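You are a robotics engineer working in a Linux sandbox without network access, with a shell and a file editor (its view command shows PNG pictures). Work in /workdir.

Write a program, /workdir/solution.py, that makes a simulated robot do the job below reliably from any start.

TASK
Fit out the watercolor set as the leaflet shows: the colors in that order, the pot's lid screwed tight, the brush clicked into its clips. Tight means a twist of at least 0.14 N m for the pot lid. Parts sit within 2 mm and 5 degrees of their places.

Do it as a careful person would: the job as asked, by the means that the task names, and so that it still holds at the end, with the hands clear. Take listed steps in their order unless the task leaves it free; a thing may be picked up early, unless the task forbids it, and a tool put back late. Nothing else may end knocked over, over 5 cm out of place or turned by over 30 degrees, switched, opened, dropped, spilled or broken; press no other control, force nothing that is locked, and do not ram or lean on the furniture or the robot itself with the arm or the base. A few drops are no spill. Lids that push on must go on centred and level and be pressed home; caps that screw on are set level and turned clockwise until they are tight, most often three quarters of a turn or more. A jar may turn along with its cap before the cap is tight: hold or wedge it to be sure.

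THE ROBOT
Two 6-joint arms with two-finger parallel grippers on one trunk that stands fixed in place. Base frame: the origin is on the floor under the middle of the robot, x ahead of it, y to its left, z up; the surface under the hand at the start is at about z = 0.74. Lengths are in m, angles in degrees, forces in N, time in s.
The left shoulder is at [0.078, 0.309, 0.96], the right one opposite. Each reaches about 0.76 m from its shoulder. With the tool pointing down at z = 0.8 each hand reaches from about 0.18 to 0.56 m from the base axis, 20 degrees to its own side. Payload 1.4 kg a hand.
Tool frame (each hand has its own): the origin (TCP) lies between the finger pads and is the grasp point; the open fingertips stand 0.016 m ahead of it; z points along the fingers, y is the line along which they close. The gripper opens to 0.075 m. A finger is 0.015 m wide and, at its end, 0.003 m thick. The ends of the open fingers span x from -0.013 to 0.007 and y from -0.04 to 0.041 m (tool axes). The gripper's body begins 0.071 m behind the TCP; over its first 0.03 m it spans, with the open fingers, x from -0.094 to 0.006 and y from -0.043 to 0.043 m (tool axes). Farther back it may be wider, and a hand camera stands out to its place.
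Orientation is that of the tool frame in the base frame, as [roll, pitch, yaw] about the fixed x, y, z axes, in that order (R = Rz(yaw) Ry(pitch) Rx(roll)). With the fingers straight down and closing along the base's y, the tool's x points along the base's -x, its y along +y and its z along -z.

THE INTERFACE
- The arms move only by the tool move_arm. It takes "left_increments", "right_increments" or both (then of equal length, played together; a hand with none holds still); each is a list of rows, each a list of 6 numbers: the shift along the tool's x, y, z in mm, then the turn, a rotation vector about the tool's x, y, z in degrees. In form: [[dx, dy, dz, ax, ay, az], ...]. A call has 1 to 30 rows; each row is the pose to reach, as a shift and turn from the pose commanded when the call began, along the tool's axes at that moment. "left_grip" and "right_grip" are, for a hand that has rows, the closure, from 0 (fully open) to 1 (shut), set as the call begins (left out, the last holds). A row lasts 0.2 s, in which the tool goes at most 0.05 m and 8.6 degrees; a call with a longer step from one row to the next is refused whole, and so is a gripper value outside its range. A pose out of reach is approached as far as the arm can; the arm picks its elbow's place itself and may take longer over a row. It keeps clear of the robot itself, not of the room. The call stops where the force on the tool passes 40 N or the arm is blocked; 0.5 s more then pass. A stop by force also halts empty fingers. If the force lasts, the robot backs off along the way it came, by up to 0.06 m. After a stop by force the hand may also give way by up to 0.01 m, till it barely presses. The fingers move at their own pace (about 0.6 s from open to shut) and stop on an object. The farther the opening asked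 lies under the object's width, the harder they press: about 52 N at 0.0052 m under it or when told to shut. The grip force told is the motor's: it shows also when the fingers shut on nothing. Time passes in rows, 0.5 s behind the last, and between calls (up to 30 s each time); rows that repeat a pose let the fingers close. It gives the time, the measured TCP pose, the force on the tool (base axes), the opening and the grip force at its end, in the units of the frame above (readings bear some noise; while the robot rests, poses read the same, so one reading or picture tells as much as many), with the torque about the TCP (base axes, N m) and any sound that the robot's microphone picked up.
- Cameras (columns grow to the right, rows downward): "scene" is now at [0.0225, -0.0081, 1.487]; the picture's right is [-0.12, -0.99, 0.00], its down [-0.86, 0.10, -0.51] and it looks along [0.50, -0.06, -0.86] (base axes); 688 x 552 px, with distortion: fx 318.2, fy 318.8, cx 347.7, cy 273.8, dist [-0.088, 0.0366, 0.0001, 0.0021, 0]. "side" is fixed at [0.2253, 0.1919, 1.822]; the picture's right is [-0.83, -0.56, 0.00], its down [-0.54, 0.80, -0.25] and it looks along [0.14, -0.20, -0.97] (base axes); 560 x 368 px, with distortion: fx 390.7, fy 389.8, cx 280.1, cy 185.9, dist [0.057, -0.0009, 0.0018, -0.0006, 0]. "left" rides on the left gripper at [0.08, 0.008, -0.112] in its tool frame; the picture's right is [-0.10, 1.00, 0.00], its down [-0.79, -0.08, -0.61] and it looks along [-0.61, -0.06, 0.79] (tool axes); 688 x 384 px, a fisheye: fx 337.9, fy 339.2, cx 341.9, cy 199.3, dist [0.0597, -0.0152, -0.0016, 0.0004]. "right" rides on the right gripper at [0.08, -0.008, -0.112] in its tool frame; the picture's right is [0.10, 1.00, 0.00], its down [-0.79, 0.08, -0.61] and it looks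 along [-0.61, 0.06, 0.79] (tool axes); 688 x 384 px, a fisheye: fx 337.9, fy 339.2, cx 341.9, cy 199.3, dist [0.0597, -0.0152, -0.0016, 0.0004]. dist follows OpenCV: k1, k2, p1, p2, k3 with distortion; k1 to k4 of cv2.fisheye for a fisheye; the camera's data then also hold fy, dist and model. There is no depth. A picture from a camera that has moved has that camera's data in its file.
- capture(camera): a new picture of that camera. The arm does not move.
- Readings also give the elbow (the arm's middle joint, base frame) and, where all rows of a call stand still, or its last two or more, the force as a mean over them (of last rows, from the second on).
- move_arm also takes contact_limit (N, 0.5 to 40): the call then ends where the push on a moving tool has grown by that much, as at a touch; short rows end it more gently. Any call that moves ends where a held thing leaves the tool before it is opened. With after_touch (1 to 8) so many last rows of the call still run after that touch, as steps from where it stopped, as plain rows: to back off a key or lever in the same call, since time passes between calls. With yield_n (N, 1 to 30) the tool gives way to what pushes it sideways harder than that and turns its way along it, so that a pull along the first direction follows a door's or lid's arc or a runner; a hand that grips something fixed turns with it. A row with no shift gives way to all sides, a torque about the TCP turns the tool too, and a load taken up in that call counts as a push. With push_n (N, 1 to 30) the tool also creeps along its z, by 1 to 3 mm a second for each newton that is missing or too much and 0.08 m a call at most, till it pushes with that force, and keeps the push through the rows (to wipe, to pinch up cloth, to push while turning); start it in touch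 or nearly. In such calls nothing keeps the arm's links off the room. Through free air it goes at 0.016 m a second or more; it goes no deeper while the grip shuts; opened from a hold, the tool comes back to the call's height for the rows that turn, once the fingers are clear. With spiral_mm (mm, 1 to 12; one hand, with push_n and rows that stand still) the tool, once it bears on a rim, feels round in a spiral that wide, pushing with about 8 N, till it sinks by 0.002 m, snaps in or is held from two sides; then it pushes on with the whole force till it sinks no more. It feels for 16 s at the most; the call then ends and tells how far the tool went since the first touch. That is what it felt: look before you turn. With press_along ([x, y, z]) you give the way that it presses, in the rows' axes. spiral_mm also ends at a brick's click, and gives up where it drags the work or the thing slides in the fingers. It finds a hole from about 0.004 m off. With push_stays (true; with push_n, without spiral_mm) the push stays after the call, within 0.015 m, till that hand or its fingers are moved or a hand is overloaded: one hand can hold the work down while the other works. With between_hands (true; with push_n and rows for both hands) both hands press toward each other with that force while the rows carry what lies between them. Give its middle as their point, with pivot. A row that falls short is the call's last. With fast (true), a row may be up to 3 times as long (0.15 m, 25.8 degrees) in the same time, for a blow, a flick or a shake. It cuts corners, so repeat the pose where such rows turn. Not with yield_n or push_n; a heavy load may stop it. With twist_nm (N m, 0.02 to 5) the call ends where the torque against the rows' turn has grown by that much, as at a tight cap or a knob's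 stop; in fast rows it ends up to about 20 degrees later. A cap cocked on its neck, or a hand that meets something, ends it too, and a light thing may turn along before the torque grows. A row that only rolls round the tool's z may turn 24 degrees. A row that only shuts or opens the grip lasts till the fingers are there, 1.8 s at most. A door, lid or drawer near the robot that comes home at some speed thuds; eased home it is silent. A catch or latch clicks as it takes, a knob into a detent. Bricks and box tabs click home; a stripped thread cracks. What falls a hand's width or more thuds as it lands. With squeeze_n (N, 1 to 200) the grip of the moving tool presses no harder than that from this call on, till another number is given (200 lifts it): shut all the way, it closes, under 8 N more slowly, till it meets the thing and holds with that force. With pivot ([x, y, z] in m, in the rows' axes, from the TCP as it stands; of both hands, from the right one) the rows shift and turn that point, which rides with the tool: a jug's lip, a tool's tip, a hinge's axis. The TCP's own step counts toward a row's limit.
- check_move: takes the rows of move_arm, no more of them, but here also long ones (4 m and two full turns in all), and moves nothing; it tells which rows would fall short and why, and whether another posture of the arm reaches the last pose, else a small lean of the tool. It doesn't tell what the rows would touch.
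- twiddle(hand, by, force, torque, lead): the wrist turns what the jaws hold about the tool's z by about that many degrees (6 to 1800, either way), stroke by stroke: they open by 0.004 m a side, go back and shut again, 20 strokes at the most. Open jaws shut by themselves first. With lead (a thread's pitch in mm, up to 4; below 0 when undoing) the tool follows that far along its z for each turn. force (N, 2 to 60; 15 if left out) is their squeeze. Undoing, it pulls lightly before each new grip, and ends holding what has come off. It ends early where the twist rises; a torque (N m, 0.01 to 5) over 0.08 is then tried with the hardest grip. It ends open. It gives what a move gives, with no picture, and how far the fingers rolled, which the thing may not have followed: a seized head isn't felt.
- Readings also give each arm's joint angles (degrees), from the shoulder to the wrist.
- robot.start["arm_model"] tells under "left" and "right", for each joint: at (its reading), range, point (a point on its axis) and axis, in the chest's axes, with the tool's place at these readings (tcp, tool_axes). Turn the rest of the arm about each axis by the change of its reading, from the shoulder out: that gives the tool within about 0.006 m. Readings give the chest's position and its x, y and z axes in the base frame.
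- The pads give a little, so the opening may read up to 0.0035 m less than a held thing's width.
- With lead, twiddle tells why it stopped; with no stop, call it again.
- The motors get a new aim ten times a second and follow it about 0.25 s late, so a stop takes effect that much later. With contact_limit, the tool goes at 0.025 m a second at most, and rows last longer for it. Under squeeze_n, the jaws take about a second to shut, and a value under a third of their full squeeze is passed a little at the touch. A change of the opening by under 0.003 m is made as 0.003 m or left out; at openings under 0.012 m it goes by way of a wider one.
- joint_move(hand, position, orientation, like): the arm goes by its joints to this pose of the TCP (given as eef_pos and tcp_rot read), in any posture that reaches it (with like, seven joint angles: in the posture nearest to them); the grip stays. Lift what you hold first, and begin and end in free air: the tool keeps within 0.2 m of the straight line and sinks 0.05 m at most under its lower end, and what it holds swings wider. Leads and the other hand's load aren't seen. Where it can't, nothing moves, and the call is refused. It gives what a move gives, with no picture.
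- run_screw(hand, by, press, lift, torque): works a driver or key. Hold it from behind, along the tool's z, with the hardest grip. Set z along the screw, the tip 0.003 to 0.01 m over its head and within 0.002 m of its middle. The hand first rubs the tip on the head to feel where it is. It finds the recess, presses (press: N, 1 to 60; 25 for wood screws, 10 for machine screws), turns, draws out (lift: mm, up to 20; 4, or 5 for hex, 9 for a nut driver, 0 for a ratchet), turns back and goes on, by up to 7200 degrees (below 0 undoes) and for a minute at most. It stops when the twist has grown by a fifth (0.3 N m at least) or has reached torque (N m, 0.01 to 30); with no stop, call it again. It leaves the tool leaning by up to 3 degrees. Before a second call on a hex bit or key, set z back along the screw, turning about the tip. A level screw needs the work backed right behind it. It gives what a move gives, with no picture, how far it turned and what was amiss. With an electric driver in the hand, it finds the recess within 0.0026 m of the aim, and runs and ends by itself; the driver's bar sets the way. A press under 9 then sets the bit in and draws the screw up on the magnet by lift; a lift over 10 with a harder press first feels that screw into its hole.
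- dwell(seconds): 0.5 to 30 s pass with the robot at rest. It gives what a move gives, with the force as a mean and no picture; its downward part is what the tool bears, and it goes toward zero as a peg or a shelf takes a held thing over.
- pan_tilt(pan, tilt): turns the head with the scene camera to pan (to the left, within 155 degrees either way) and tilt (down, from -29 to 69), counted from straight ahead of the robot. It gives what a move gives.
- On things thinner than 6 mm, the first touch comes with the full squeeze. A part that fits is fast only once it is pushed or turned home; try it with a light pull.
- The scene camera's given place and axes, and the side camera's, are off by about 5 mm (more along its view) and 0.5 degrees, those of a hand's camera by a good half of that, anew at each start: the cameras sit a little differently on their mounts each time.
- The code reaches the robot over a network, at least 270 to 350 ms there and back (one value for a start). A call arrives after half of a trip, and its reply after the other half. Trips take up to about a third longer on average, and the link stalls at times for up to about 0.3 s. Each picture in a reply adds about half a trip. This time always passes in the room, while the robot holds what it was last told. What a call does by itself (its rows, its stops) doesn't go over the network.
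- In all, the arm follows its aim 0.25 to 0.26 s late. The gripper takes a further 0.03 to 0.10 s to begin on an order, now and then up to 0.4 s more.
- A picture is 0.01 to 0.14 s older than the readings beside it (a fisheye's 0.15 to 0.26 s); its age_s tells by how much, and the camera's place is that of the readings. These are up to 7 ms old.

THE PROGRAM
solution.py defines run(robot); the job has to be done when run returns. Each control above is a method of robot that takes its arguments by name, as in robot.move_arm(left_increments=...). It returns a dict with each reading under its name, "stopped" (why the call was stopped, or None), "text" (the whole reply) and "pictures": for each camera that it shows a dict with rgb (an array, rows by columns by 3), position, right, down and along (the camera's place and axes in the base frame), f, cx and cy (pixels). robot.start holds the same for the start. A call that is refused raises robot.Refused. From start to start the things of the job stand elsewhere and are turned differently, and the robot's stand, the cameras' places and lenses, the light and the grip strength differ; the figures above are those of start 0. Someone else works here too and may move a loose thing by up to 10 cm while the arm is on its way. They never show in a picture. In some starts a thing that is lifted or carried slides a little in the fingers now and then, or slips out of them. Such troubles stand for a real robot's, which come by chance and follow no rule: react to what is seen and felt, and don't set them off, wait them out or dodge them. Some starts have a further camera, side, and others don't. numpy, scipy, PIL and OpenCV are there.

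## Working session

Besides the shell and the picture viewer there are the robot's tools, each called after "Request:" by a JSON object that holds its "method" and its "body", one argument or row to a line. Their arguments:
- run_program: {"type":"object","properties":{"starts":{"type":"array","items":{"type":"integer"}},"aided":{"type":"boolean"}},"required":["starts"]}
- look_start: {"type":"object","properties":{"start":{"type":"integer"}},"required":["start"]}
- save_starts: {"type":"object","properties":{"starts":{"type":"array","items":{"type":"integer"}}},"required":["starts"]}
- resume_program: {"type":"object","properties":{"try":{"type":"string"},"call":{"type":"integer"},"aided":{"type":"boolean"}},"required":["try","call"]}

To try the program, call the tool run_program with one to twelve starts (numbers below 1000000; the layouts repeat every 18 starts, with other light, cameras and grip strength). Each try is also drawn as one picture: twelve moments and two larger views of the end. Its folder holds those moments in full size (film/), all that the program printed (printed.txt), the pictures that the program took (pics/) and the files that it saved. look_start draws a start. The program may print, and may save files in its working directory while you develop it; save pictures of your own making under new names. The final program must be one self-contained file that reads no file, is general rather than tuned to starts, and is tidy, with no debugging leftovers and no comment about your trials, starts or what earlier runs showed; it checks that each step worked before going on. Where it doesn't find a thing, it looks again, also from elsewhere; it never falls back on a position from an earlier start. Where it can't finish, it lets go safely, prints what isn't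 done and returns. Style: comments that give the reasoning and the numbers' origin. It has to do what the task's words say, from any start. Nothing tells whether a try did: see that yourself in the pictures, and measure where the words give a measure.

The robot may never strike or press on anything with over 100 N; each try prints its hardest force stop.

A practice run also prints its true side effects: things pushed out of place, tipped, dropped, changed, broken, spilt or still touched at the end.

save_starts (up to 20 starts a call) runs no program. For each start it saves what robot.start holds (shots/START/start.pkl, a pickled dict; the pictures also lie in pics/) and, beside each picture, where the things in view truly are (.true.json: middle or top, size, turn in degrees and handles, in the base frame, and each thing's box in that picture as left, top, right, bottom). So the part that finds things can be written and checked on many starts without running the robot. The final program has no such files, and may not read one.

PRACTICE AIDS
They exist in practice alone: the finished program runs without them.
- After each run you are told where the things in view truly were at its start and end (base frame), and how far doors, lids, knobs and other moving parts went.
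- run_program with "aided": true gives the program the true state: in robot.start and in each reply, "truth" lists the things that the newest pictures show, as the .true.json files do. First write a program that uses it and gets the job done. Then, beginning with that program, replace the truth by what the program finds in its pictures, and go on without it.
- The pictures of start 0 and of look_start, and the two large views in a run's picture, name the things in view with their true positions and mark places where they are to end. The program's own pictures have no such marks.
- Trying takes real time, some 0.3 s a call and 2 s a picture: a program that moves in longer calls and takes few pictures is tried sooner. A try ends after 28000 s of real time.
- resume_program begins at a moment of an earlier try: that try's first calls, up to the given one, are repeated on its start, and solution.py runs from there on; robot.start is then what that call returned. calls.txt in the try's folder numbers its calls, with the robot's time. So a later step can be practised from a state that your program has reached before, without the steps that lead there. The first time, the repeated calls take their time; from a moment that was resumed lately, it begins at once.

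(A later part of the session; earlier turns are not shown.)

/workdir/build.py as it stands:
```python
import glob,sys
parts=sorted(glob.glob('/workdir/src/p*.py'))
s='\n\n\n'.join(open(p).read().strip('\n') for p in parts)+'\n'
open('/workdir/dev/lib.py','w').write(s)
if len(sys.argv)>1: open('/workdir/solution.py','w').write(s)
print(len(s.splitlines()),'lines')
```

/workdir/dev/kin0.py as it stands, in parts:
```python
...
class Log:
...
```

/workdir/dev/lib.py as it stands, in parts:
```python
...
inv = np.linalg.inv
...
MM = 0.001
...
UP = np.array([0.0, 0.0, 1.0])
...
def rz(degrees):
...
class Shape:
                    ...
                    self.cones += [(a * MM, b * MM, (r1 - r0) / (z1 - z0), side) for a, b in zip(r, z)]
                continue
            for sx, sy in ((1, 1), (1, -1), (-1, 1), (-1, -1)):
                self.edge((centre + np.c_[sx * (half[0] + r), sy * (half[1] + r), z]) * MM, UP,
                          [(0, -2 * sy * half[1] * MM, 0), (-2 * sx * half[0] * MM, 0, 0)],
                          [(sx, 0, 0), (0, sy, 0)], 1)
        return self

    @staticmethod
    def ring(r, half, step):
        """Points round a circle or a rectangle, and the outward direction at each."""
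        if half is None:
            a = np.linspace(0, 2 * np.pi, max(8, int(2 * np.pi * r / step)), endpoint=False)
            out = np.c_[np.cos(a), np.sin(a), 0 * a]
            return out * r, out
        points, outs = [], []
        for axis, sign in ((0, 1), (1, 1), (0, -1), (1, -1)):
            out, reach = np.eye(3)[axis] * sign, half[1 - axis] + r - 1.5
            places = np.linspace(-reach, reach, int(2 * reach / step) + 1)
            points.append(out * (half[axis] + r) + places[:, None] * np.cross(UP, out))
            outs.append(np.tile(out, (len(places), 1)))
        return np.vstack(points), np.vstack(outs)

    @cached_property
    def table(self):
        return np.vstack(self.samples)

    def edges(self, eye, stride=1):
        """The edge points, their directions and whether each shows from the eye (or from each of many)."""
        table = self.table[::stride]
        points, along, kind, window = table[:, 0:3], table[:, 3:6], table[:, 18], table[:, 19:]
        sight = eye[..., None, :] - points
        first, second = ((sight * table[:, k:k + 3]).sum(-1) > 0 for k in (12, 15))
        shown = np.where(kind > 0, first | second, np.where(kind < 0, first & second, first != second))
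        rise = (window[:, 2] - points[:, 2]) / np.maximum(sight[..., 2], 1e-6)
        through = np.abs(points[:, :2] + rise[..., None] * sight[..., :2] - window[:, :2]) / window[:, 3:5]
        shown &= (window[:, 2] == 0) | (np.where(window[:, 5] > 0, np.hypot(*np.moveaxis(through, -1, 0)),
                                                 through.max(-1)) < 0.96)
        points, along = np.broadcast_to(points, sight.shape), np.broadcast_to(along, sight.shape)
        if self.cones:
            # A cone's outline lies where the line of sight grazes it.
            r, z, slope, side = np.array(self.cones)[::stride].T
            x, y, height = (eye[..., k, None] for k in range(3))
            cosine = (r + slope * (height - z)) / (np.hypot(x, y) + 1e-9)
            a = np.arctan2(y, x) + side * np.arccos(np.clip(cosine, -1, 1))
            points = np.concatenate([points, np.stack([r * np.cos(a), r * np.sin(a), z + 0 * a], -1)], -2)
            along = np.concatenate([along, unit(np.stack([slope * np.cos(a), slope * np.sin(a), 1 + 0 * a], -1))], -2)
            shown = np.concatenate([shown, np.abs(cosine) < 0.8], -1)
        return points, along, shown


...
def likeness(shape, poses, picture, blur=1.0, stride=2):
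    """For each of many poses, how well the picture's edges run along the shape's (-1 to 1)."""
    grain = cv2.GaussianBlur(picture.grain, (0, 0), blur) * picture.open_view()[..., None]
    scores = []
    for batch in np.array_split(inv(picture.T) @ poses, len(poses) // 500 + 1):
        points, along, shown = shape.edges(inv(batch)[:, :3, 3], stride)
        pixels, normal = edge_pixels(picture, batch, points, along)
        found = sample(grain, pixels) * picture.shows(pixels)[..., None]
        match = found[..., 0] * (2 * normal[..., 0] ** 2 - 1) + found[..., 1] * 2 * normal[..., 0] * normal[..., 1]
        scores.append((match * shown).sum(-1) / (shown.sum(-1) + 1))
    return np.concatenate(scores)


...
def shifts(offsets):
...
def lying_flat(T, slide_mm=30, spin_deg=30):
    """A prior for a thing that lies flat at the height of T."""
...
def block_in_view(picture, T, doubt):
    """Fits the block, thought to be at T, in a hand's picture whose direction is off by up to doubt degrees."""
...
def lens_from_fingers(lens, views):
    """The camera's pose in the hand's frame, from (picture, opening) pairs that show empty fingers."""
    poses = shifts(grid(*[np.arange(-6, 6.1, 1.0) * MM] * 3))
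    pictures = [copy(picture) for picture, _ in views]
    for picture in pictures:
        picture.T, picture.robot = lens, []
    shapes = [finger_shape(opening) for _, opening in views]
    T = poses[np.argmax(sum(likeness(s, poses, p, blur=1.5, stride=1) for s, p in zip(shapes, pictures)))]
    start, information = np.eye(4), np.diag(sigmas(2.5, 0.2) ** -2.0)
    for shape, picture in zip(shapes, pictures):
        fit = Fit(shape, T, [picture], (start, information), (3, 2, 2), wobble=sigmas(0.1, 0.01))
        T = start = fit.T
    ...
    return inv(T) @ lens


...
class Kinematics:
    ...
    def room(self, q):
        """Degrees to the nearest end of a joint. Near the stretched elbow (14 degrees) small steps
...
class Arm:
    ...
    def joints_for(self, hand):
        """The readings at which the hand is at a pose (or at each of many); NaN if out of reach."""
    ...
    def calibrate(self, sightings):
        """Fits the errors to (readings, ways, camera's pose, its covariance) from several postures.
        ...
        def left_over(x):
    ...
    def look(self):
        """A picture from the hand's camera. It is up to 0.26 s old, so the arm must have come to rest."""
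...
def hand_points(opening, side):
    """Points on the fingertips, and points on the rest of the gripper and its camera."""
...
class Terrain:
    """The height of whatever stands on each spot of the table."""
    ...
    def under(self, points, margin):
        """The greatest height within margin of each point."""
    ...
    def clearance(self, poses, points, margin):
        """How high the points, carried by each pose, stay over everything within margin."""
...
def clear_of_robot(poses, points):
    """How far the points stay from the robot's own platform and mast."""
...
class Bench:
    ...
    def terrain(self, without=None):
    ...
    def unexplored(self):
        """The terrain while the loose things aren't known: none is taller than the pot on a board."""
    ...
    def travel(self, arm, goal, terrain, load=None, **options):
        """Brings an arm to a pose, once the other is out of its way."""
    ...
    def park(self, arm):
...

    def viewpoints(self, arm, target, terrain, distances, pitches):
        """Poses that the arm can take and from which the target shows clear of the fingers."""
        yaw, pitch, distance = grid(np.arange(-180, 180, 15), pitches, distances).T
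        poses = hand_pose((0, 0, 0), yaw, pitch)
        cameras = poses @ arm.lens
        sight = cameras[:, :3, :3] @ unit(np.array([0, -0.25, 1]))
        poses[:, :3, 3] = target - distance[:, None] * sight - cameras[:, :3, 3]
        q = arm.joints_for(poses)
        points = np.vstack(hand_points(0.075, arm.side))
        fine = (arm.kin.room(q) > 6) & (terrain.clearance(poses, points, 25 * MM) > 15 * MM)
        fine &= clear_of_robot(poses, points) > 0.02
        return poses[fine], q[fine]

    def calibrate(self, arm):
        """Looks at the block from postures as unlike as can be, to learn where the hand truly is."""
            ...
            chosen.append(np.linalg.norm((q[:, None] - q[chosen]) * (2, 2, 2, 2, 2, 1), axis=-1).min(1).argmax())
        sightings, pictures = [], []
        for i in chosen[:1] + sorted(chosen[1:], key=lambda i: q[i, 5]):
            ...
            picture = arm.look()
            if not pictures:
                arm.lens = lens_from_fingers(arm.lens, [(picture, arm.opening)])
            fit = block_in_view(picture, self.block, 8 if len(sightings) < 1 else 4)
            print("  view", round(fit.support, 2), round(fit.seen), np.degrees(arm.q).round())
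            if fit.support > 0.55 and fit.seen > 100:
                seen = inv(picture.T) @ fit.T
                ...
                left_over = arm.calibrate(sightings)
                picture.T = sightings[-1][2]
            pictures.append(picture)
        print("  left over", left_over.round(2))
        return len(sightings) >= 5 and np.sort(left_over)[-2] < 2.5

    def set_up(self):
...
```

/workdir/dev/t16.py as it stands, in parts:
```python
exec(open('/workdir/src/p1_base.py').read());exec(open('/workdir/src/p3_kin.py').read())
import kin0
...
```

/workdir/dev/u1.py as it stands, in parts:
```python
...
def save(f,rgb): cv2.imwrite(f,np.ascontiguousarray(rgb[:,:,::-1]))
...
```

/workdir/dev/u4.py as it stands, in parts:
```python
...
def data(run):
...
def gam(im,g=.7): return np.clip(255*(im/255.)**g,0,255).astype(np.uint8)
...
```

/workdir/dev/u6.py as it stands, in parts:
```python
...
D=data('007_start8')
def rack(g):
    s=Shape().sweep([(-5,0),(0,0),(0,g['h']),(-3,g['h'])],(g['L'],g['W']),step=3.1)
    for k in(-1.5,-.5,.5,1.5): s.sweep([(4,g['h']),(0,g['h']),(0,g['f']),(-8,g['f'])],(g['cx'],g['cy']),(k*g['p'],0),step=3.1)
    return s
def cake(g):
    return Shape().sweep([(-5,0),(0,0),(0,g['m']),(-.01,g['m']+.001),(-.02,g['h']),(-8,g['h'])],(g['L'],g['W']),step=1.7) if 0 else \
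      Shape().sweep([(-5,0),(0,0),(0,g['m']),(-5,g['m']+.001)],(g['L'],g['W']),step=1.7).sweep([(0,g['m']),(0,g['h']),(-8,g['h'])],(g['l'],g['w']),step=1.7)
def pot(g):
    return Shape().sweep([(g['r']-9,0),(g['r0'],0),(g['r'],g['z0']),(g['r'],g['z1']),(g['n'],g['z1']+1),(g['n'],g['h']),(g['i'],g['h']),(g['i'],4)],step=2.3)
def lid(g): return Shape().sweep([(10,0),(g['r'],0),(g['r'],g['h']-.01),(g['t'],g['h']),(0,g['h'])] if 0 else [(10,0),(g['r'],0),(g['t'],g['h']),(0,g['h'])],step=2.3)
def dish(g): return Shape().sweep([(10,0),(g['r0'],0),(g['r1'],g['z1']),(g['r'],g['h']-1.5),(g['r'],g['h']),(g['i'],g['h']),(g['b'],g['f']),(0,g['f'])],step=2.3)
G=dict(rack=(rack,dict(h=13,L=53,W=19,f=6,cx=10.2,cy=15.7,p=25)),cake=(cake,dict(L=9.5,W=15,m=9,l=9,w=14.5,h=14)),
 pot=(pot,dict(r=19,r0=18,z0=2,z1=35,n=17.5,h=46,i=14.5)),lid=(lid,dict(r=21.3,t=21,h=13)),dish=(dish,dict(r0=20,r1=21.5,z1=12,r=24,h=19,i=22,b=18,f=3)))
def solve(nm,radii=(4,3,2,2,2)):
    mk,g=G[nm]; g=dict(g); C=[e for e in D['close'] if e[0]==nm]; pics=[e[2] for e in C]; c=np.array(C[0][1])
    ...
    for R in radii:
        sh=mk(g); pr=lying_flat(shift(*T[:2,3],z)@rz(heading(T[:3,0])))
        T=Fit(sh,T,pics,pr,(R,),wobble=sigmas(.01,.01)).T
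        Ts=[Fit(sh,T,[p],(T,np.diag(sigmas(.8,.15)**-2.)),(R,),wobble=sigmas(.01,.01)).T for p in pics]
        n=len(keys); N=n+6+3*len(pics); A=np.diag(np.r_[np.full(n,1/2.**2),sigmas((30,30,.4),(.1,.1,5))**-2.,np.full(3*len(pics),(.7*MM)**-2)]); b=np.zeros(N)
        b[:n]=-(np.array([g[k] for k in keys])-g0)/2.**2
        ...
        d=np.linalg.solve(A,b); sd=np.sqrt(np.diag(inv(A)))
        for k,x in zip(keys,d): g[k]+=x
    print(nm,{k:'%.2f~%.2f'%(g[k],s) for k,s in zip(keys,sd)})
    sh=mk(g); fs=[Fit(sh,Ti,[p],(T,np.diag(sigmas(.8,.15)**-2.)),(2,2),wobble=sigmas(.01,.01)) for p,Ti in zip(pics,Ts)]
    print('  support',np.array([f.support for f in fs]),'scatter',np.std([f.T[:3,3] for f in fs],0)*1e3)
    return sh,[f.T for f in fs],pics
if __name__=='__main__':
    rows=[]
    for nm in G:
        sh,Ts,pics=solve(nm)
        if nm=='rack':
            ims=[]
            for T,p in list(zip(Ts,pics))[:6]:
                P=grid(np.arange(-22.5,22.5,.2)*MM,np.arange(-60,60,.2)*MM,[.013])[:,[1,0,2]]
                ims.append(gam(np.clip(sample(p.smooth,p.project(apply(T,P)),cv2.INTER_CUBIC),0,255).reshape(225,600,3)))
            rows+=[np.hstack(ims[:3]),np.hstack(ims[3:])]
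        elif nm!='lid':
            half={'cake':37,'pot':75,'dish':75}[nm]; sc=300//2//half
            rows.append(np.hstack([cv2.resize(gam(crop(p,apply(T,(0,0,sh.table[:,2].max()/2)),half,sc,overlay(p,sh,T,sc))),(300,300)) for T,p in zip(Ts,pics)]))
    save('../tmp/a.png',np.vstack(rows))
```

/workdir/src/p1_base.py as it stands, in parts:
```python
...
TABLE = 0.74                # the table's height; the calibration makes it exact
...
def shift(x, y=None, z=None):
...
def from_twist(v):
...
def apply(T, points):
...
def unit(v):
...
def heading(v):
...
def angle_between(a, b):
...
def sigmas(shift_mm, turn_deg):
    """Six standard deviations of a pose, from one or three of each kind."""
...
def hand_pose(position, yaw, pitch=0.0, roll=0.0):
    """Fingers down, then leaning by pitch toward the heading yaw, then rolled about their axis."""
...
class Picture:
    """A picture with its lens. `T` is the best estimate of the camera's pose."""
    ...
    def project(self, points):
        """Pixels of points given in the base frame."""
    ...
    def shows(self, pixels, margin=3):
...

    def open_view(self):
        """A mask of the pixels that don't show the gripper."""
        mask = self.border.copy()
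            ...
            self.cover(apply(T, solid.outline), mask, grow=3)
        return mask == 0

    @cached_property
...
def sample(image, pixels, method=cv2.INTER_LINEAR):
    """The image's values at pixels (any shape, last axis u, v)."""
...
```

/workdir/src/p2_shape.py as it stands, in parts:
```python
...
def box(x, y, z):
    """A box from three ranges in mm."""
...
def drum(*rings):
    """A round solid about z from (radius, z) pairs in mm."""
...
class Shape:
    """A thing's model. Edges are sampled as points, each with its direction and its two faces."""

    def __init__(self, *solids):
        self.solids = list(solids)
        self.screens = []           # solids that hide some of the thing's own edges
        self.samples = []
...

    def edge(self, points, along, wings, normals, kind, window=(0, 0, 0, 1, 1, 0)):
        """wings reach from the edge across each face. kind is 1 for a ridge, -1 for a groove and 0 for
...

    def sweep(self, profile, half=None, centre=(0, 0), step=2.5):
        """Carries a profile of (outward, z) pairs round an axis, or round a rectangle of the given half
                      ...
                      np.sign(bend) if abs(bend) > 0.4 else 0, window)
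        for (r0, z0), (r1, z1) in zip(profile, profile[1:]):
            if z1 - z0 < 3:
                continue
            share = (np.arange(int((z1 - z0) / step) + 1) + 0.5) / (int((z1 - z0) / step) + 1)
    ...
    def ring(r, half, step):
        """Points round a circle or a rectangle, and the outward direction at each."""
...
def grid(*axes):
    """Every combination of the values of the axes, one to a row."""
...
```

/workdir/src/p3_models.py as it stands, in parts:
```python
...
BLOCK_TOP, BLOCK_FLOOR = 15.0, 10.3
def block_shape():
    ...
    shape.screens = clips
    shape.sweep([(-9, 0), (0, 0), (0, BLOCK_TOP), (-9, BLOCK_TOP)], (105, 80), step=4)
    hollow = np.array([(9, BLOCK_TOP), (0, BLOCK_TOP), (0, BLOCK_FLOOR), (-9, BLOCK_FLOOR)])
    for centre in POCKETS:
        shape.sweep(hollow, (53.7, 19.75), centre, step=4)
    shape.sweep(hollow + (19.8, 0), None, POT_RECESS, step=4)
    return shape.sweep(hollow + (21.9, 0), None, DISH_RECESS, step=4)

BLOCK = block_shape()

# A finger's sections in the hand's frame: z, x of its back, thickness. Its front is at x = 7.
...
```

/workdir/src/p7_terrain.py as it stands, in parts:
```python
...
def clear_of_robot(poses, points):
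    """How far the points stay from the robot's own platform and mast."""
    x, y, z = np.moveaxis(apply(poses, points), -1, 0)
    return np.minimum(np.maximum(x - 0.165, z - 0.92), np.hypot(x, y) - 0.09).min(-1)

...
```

View /workdir/tmp/a.png

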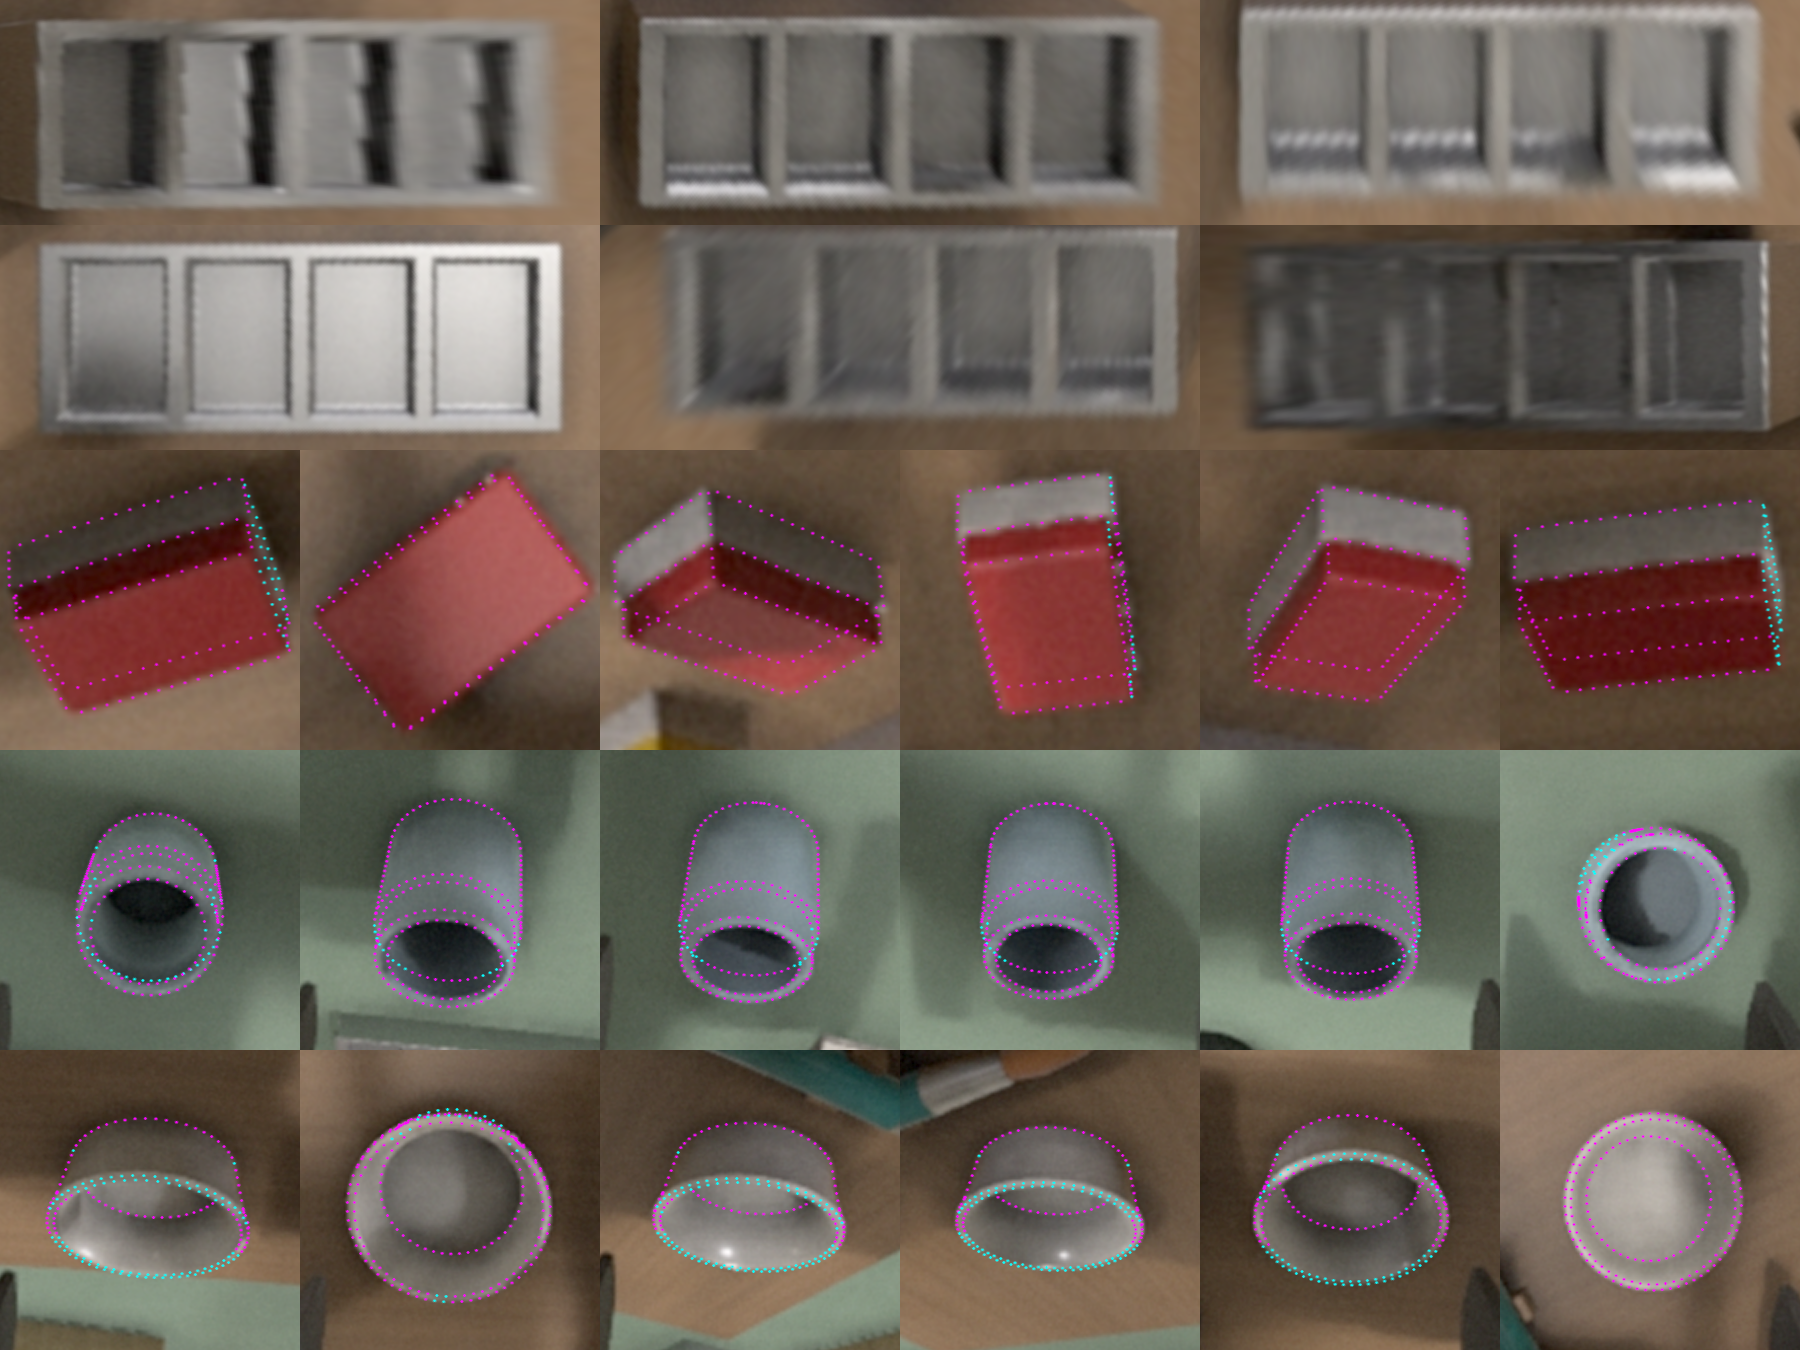

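```bash
cd /workdir && python - <<'E'
s=open('src/p2_shape.py').read()
a=s.index("    def sweep("); b=s.index("        for (r0, z0), (r1, z1) in zip(profile")
s=s[:a]+'''    def sweep(self, profile, kinds, half=None, centre=(0, 0), step=2.5):
        """Carries a profile of (outward, z) pairs round an axis, or round a rectangle of the given half
        sizes (all mm). The profile runs up the outside, inward over the top and down into any hollow.
        kinds has a sign for each of its bends: ^ ridge, v groove or change of colour, ~ soft, . unseen."""
        profile, centre = np.array(profile, float), np.r_[centre, 0.0]
        runs = unit(np.diff(profile, axis=0))
        for i, kind in enumerate(kinds, 1):
            if kind == ".":
                continue
            r, z = profile[i]
            base, out = self.ring(r, half, step)
            window = self.OPEN
            rim = np.flatnonzero(profile[:i, 1] == profile[:i, 1].max())[-1]
            if z < profile[rim, 1] - 0.5:
                size = profile[rim, 0] + np.array(half or (0, 0))
                window = np.r_[np.r_[centre + UP * profile[rim, 1], size] * MM, half is None]
            wings = [(out * dr + UP * dz) * MM for dr, dz in profile[[i - 1, i + 1]] - profile[i]]
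            normals = [out * dz - UP * dr for dr, dz in runs[i - 1:i + 1]]
            self.edge((centre + base + UP * z) * MM, np.cross(UP, out), wings, normals, "v~^".index(kind) - 1, window)
'''+s[b:]
s=s.replace("kind, window=(0, 0, 0, 1, 1, 0)):","kind, window=OPEN):").replace('''its two faces."""

    def __init__(self, *solids):''','''its two faces."""

    OPEN = (0, 0, 0, 1, 1, 0)

    def __init__(self, *solids):''')
open('src/p2_shape.py','w').write(s)
s=open('src/p3_models.py').read()
s=s.replace('(-9, BLOCK_TOP)], (105','(-9, BLOCK_TOP)], "^^", (105').replace('sweep(hollow, (53','sweep(hollow, "^v", (53').replace(', 0), None,',', 0), "^v", None,')
open('src/p3_models.py','w').write(s)
s=open('src/p7_terrain.py').read()
s=s.replace("np.minimum(np.maximum(x - 0.165, z - 0.92), np.hypot(x, y) - 0.09).min(-1)","np.min([np.maximum(x - 0.17, z - 0.86), np.hypot(x, y) - 0.09, np.hypot(x - 0.06, np.abs(y) - 0.3) - 0.07], 0).min(-1)").replace("platform and mast","platform, mast and shoulders")
open('src/p7_terrain.py','w').write(s)
s=open('dev/u6.py').read()
a=s.index("def rack"); b=s.index("def solve")
s=s[:a]+'''def rack(g):
    s=Shape().sweep([(-5,0),(0,0),(0,g['h']),(-3,g['h'])],'^^',(g['L'],g['W']),step=3.1)
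    for k in(-1.5,-.5,.5,1.5): s.sweep([(4,g['h']),(0,g['h']),(0,g['f']),(-8,g['f'])],'^v',(g['cx'],g['cy']),(k*g['p'],0),step=3.1)
    return s
def cake(g):
    return Shape().sweep([(-5,0),(0,0),(0,g['m']),(-g['d'],g['h']),(-8,g['h'])],'^v^',(g['L'],g['W']),step=1.7)
def pot(g):
    return Shape().sweep([(10,0),(g['r0'],0),(g['r'],2),(g['r'],g['z1']),(g['n'],g['z1']+1),(g['n'],g['h']),(g['i'],g['h']),(g['i'],4)],'~~..^^',step=2.3)
def lid(g): return Shape().sweep([(10,0),(g['r'],0),(g['t'],g['h']),(0,g['h'])],'^^',step=2.3)
def dish(g): return Shape().sweep([(10,0),(g['r0'],0),(g['r1'],13),(g['r'],g['h']),(g['i'],g['h']),(g['b'],g['f']),(0,g['f'])],'^.^^v',step=2.3)
G=dict(rack=(rack,dict(h=13,L=52.5,W=19,f=7,cx=10.5,cy=15.7,p=24.8)),cake=(cake,dict(L=9.5,W=15,m=8,d=.6,h=13.5)),
 pot=(pot,dict(r=19,r0=18,z1=35,n=17.5,h=46,i=14.5)),lid=(lid,dict(r=21.3,t=21,h=12.5)),dish=(dish,dict(r0=20.5,r1=22.5,r=24,h=18.5,i=22,b=18,f=3)))
'''+s[b:]
s=s.replace("sigmas((30,30,.4),(.1,.1,5))","sigmas((30,30,5),(.3,.3,5))").replace("sh=mk(g); pr=lying_flat(shift(*T[:2,3],z)@rz(heading(T[:3,0])))","sh=mk(g); pr=(shift(*T[:2,3],z)@rz(heading(T[:3,0])),np.diag(sigmas((30,30,5),(.3,.3,5))**-2.))")
s=s.replace("for k,x in zip(keys,d): g[k]+=x","for k,x in zip(keys,d): g[k]+=x\n        T=T@from_twist(d[n:n+6])").replace("radii=(4,3,2,2,2)","radii=(4,3,2,2,2,2,2)").replace("'scatter'","'dz',(T[2,3]-z)*1e3,'scatter'")
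s=s[:s.index("if __name__")]+'''
if __name__=='__main__':
    for nm in G: solve(nm)
    rows=[]
    C=[e for e in D['close'] if e[0]=='brush']; t=[t for t in D['truth'] if 'travel' in t['name']][0]
    T=shift(t['centre'])@rz(t['yaw']); P=grid(np.arange(-15,15,.2)*MM,np.arange(-90,90,.2)*MM,[0])[:,[1,0,2]]
    ims=[gam(np.clip(sample(p.smooth,p.project(apply(T,P)),cv2.INTER_CUBIC),0,255).reshape(150,900,3)) for _,c,p in C]
    rows=[np.hstack(ims[i:i+2]) for i in(0,2,4)]
    ims=[];im2=[]
    for _,c,p in [e for e in D['close'] if e[0]=='clips']:
        B=block_in_view(p,D['block'],1).T; eye=(inv(B)@p.T)[:3,3]
        for x0 in(-28,36):
            x=x0+4*np.sign(eye[0]*1e3-x0); P=grid(np.arange(40,10,-.1),np.arange(-79,-49,.1),[x])[:,[2,1,0]]*MM
            im=gam(np.clip(sample(p.smooth,p.project(apply(B,P)),cv2.INTER_CUBIC),0,255).reshape(300,300,3)); im[::50,::5]=(0,0,255); im[::5,::50]=(0,0,255)
            ims.append((abs(unit(eye-np.array([x,-64,22])*MM)[0]),im))
    rows.append(np.hstack([im for a,im in sorted(ims,key=lambda e:-e[0])[:6]]))
    save('../tmp/a.png',np.vstack(rows))
'''
open('dev/u6.py','w').write(s)
E
python build.py; cd dev; python u6.py
```

```text
1021 lines
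rack {'h': '12.50~0.08', 'L': '52.53~0.13', 'W': '18.76~0.05', 'f': '7.07~0.09', 'cx': '10.66~0.04', 'cy': '15.93~0.06', 'p': '24.81~0.07'}
  support [0.67 0.74 0.56 0.81 0.67 0.54] dz -2.249724761017813 scatter [0.34 0.29 0.48]
cake {'L': '9.41~0.06', 'W': '14.81~0.07', 'm': '7.44~0.10', 'd': '0.66~0.06', 'h': '12.75~0.10'}
  support [0.77 0.77 0.78 0.69 0.75 0.77] dz -1.3180962897487714 scatter [0.21 0.34 0.34]
pot {'r': '19.07~0.06', 'r0': '17.58~0.25', 'z1': '35.00~2.00', 'n': '17.48~0.06', 'h': '45.71~0.23', 'i': '14.26~0.05'}
  support [0.8  0.69 0.82 0.81 0.72 0.88] dz -1.7900987192454032 scatter [0.29 0.39 0.22]
lid {'r': '21.51~0.09', 't': '21.17~0.06', 'h': '11.81~0.13'}
  support [0.83 0.67 0.79 0.81 0.83 0.77] dz -1.9994813968013947 scatter [0.41 0.39 0.37]
dish {'r0': '20.50~0.12', 'r1': '22.57~0.13', 'r': '24.00~0.07', 'h': '17.34~0.17', 'i': '22.26~0.07', 'b': '18.14~0.09', 'f': '2.44~0.19'}
  support [0.69 0.66 0.64 0.65 0.66 0.72] dz -1.1877268028621657 scatter [0.5  0.32 0.17]
```

View /workdir/tmp/a.png

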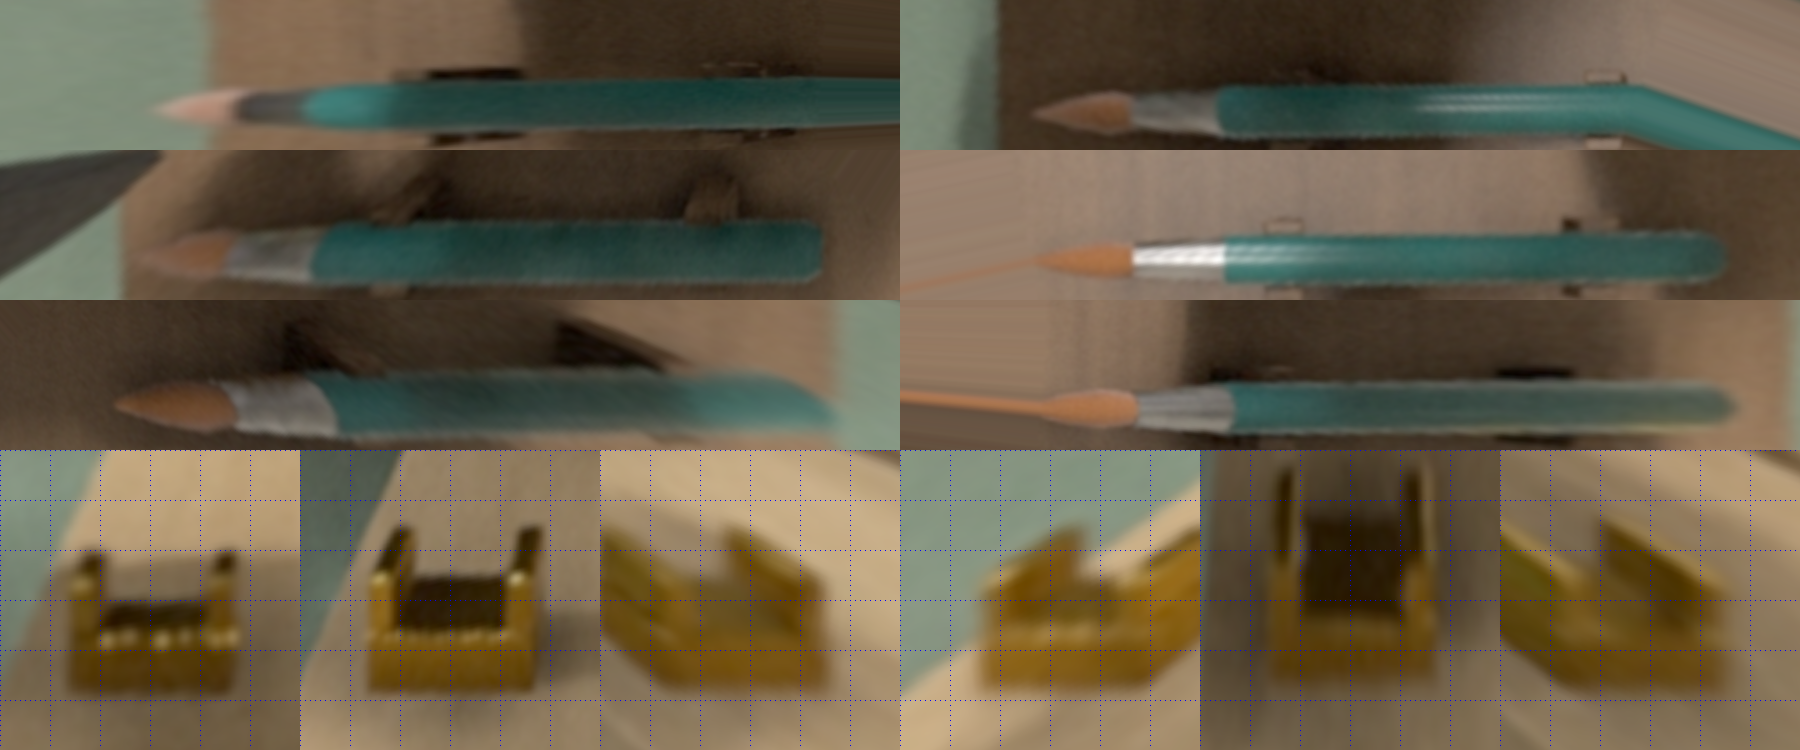

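```bash
cd /workdir/dev && cat > u7.py <<'E'
from u6 import *
def blk(g):
    s=Shape(); s.screens=BLOCK.screens; H=g['H']
    s.sweep([(-9,0),(g['e'],0),(0,H),(-9,H)],'^^',(g['L'],g['W']),step=4.1)
    for y in('y0','y1'): s.sweep([(9,H),(0,H),(0,H-g['d']),(-9,H-g['d'])],'^v',(g['pl'],g['pw']),(g['px'],g[y]),step=4.1)
    for k in'01': s.sweep([(30,H),(g['r'+k],H),(g['r'+k],H-g['d'+k]),(0,H-g['d'+k])],'^v',None,(g['cx'],g['cy'+k]),step=4.1)
    return s
G['clips']=(blk,dict(H=15,e=0.,L=105,W=80,y0=43.9,y1=-16.1,d=4.7,pl=53.7,pw=19.75,px=-37.8,r0=19.8,r1=21.9,d0=4.7,d1=4.7,cx=66,cy0=43.9,cy1=-20))
t=[t for t in D['truth'] if 'block' in t['name']][0]; t['centre']=[*D['block'][:2,3],.755]
D['close']=[(n,np.array(t['centre']),p) for n,c,p in D['close']+[('clips',0,p) for h,p in D['survey']] if n=='clips' and p.shows(p.project(D['block'][None,:3,3]),60)[0]]
print(len(D['close']))
solve('clips')
E
python u7.py
```

```text
9
clips {'H': '15.14~0.15', 'e': '-0.26~0.11', 'L': '105.18~0.17', 'W': '80.28~0.15', 'y0': '43.26~0.10', 'y1': '-16.77~0.08', 'd': '3.64~0.06', 'pl': '53.18~0.12', 'pw': '19.51~0.05', 'px': '-37.73~0.12', 'r0': '19.62~0.10', 'r1': '21.45~0.08', 'd0': '3.55~0.16', 'd1': '3.52~0.13', 'cx': '66.01~0.14', 'cy0': '43.31~0.15', 'cy1': '-20.79~0.12'}
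  support [0.77 0.79 0.77 0.75 0.79 0.85 0.8  0.84 0.81] dz -0.31950602512975657 scatter [0.63 0.45 1.07]
```

```bash
cd /workdir && python - <<'E'
s=open('src/p3_models.py').read()
s=s.replace('''BLOCK = block_shape()
''','''def rack_shape():
    shape = Shape(box((-53, 53), (-19, 19), (0, 13)))
    shape.sweep([(-5, 0.4), (0, 0.4), (0, 12.9), (-3, 12.9)], "^^", (52.6, 18.8), step=3)
    for x in CELLS:
        shape.sweep([(4, 12.9), (0, 12.9), (0, 7.3), (-8, 7.3)], "^v", (10.65, 15.9), (x, 0), step=3)
    return shape


# The edges are bevelled, so they show about 0.5 mm inside the solids.
BLOCK, RACK = block_shape(), rack_shape()
CAKE = Shape(box((-9.5, 9.5), (-15, 15), (0, 14))).sweep(
    [(-5, 0.5), (0, 0.5), (0, 8), (-0.66, 13.3), (-8, 13.3)], "^v^", (9.45, 14.85), step=2)
POT = Shape(drum((19, 0), (19, 46))).sweep(
    [(0, 0), (17.6, 0), (19.05, 2), (19.05, 35), (17.5, 36), (17.5, 45.8), (14.25, 45.8), (14.25, 4)], "~~..^^")
LID = Shape(drum((21.5, 0), (21.5, 13))).sweep([(10, 0.5), (21.5, 0.5), (21.2, 12.4), (0, 12.4)], "^^")
DISH = Shape(drum((21, 0), (24, 19))).sweep(
    [(10, 0.7), (20.5, 0.7), (22.6, 13.7), (24, 18.1), (22.25, 18.1), (18.1, 3.1), (0, 3.1)], "^.^^v")
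# The brush's z runs along it, from the middle of the handle toward the bristles.
BRUSH = Shape(drum((5, -50), (5, 50), (3.5, 80), (1, 89))).sweep(
    [(0, -50.3), (3, -50.3), (5, -47), (5, 50), (3.4, 69), (3.6, 74), (0.5, 89), (0, 89)], "~~vv..", step=1.8)
''').replace("CLIPS = ","CELLS = (-37.4, -12.5, 12.5, 37.4)\nCLIPS = ")
open('src/p3_models.py','w').write(s)
s=open('src/p2_shape.py').read()
s=s.replace("""            if z1 - z0 < 3:
                continue""","""            if z1 - z0 < 4:
                continue""")
open('src/p2_shape.py','w').write(s)
E
python build.py; cd dev; cat > u8.py <<'E'
from u4 import *
ims=[]
for run in('007_start8','007_start4'):
    D=data(run); xs=np.arange(.76,.16,-.001); ys=np.arange(.45,-.45,-.001); P=grid(xs,ys,[.756]); O=[];W=[]
    for h,p in D['survey']:
        uv=p.project(P); ok=p.shows(uv)&(sample(p.open_view().astype(np.float32),uv)>.5); v=P-p.T[:3,3]; d=np.linalg.norm(v,axis=1)
        W.append(ok*(-v[:,2]/d)**2/d); O.append(sample(p.smooth,uv))
    W=np.array(W);O=np.array(O); top=np.argsort(-W,0)[:3]; Ws=np.take_along_axis(W,top,0); Os=np.take_along_axis(O,top[...,None],0)
    im=np.median(Os,0).reshape(len(xs),-1,3).astype(np.uint8); im[(Ws[2]<1).reshape(len(xs),-1)]//=2
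    ims.append(im)
save('../tmp/a.png',gam(np.hstack(ims),.85))
E
python u8.py
```

```text
1041 lines
```

View /workdir/tmp/a.png

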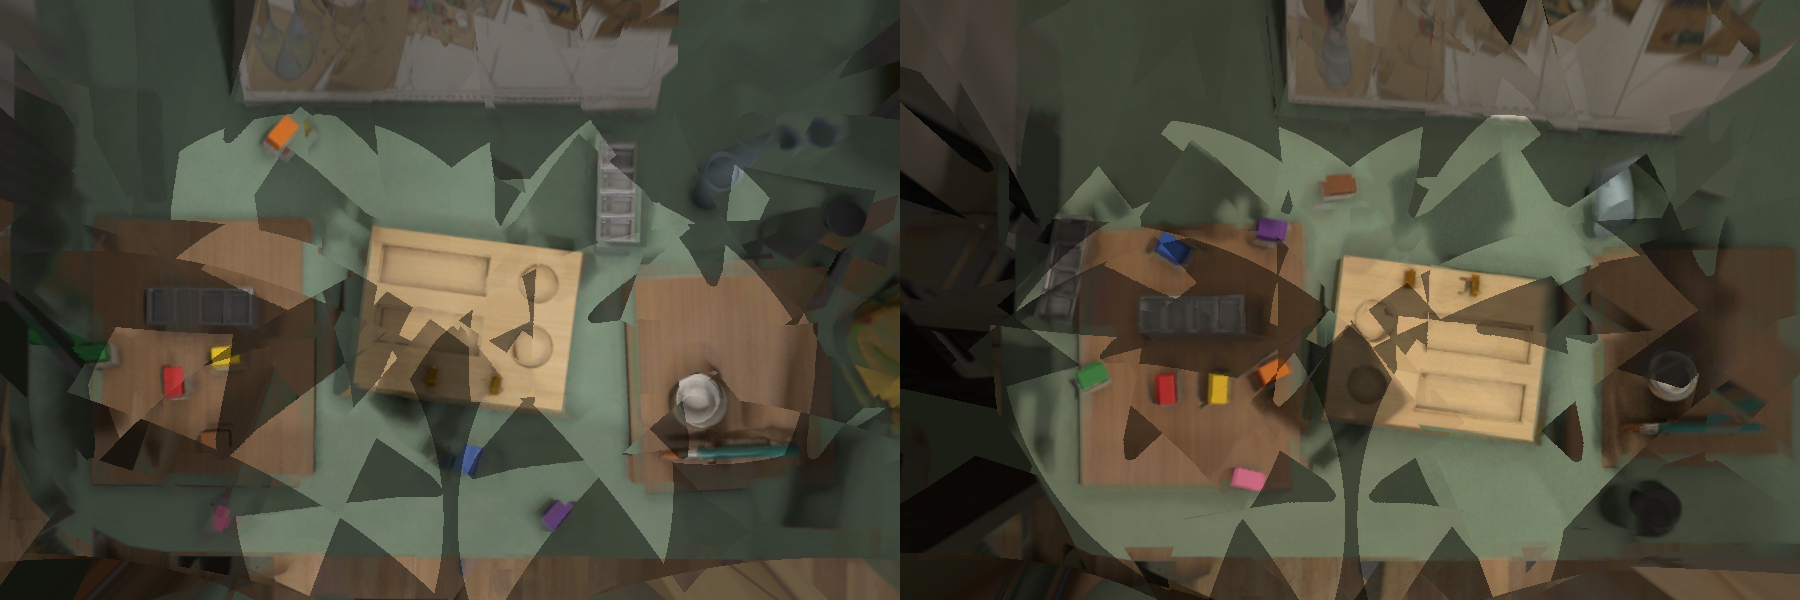

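```bash
cd /workdir && python - <<'E'
s=open('src/p8_bench.py').read()
s=s.replace('''    def viewpoints(self, arm, target, terrain, distances, pitches):
        """Poses that the arm can take and from which the target shows clear of the fingers."""
        yaw, pitch, distance = grid(np.arange(-180, 180, 15), pitches, distances).T
        poses = hand_pose((0, 0, 0), yaw, pitch)
        cameras = poses @ arm.lens
        sight = cameras[:, :3, :3] @ unit(np.array([0, -0.25, 1]))
        poses[:, :3, 3] = target - distance[:, None] * sight - cameras[:, :3, 3]
        q = arm.joints_for(poses)
        points = np.vstack(hand_points(0.075, arm.side))
        fine = (arm.kin.room(q) > 6) & (terrain.clearance(poses, points, 25 * MM) > 15 * MM)
        fine &= clear_of_robot(poses, points) > 0.02
        return poses[fine], q[fine]
''','''    @staticmethod
    def airy(arm, poses, terrain):
        """Those of the poses that the arm can take with room to spare, and their joint angles."""
        poses = poses[arm.kin.room(arm.joints_for(poses)) > 6]
        points = np.vstack(hand_points(0.075, arm.side))
        poses = poses[(terrain.clearance(poses, points, 25 * MM) > 15 * MM) & (clear_of_robot(poses, points) > 0.02)]
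        return poses, arm.joints_for(poses)

    def viewpoints(self, arm, target, terrain, distances, pitches):
        """Poses from which the target shows clear of the fingers, and their joint angles."""
        yaw, pitch, distance = grid(np.arange(-180, 180, 15), pitches, distances).T
        poses = hand_pose((0, 0, 0), yaw, pitch)
        cameras = poses @ arm.lens
        sight = cameras[:, :3, :3] @ unit(np.array([0, -0.25, 1]))
        poses[:, :3, 3] = target - distance[:, None] * sight - cameras[:, :3, 3]
        return self.airy(arm, poses, terrain)

    def survey(self, arm, spots, count, terrain, pictures):
        """Adds to the pictures those that best show what they leave unseen of the spots."""
        x, y, z, yaw, pitch = grid(np.arange(0.22, 0.7, 0.045), np.arange(-0.1, 0.5, 0.05) * arm.side, (0.86, 0.92),
                                   np.arange(-150, 151, 30), (-20, 0, 20)).T
        poses, q = self.airy(arm, shifts(np.c_[x, y, z]) @ hand_pose((0, 0, 0), yaw, pitch), terrain)
        sample_view = pictures[-1]
        worth = np.array([sample_view.worth(spots, T @ arm.lens) for T in poses])
        seen, chosen = sum(picture.worth(spots) for picture in pictures), []
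        for _ in range(count):
            chosen.append(np.exp(-seen - worth).sum(1).argmin())
            seen = seen + worth[chosen[-1]]
            worth[np.linalg.norm(poses[:, :3, 3] - poses[chosen[-1], :3, 3], axis=1) < 0.04] = 0
        while chosen:
            nearest = min(chosen, key=lambda i: np.abs(q[i] - arm.q).max())
            chosen.remove(nearest)
            self.travel(arm, poses[nearest], terrain)
            pictures.append(arm.look())
''')
s=s.replace("""                picture.T = sightings[-1][2]
            pictures.append(picture)
        print("  left over", left_over.round(2))
""","""                picture.T = sightings[-1][2]
                self.pictures.append(picture)
""").replace("""        sightings, pictures = [], []""","""        sightings = []""").replace("if not pictures:\n                arm.lens","if not sightings:\n                arm.lens").replace("""            print("  view", round(fit.support, 2), round(fit.seen), np.degrees(arm.q).round())\n""","")
open('src/p8_bench.py','w').write(s)
s=open('src/p1_base.py').read()
s=s.replace('''    def open_view(self):''','''    def worth(self, spots, T=None):
        """How well a hand's camera (where it was, or at T) shows each spot: 1 from 0.25 m straight above."""
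        T = self.T if T is None else T
        pixels = self.pixels(apply(inv(T), spots))
        sight = T[:3, 3] - spots
        distance = np.linalg.norm(sight, axis=-1)
        in_view = self.shows(pixels, 20) & (sample(self.open_view, pixels) > 0.5)
        return in_view * sight[:, 2] / distance * 0.25 / np.maximum(distance, 0.2)

    @cached_property
    def open_view(self):''').replace("        return mask == 0\n","        return (mask == 0).astype(np.float32)\n").replace('"""A mask of the pixels that don\'t show the gripper."""','"""1 at the pixels that don\'t show the gripper."""')
open('src/p1_base.py','w').write(s)
s=open('src/p2_shape.py').read()
s=s.replace("picture.open_view()[","picture.open_view[")
open('src/p2_shape.py','w').write(s)
s=open('src/p4_find.py').read()
s=s.replace("""        picture.T, picture.robot = lens, []
""","""        picture.T, picture.robot, picture.open_view = lens, [], 1 - picture.border.astype(np.float32)
""")
open('src/p4_find.py','w').write(s)
E
python build.py && cat > solution.py <<'E'
import sys; sys.path.insert(0,'/workdir/dev')
from lib import *
from kin0 import Log
import pickle
def run(robot):
    robot=Log(robot); b=Bench(robot); b.set_up()
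    truth=robot.capture(camera='scene')['truth']
    def keep(p):
        p=copy(p); p.smooth=None; p.__dict__.pop('grain',None); p.__dict__.pop('open_view',None); return p
    ok=[]
    for arm in b.arms:
        ok.append(b.calibrate(arm)); ter=b.unexplored()
        spots=grid(np.arange(.2,.73,.03),np.arange(-.03,.49,.03)*arm.side,[TABLE]); spots=spots[b.fixed.under(spots,0)<TABLE+.01]
        b.survey(arm,spots,6,ter,b.pictures)
    tall=grid(Terrain.XS,Terrain.YS,[0])[b.fixed.heights.ravel()>1.0]; tall=tall[abs(tall[:,1])<.45]; near=tall[tall[:,0]<tall[:,0].min()+.05]
    c=near[near[:,1].argmin()]+[.0,.07,.81]
    P,q=b.viewpoints(arm,c,Terrain(np.maximum(b.fixed.heights,.785)),(.16,.19,.22,.26,.3),(20,30,40,50)); leaf=[]
    if len(P):
        cam=(P@arm.lens)[:,:3,3]; b.travel(arm,P[(np.linalg.norm(cam-c,axis=1)+.003*angle_between(cam-c,np.array([-1,0,.5]))).argmin()],ter); leaf=[(c,keep(arm.look()))]
    b.park(arm); print(ok)
    scene=Picture(robot.capture(camera='scene')['pictures']['scene'])
    pickle.dump(dict(truth=truth,survey=[('',keep(p)) for p in b.pictures],close=leaf,block=b.block,fixed=b.fixed.heights,scene=keep(scene),arms=[(a.errors,a.lens) for a in b.arms]),open('data.pkl','wb'))
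E
```

```text
1071 lines
```

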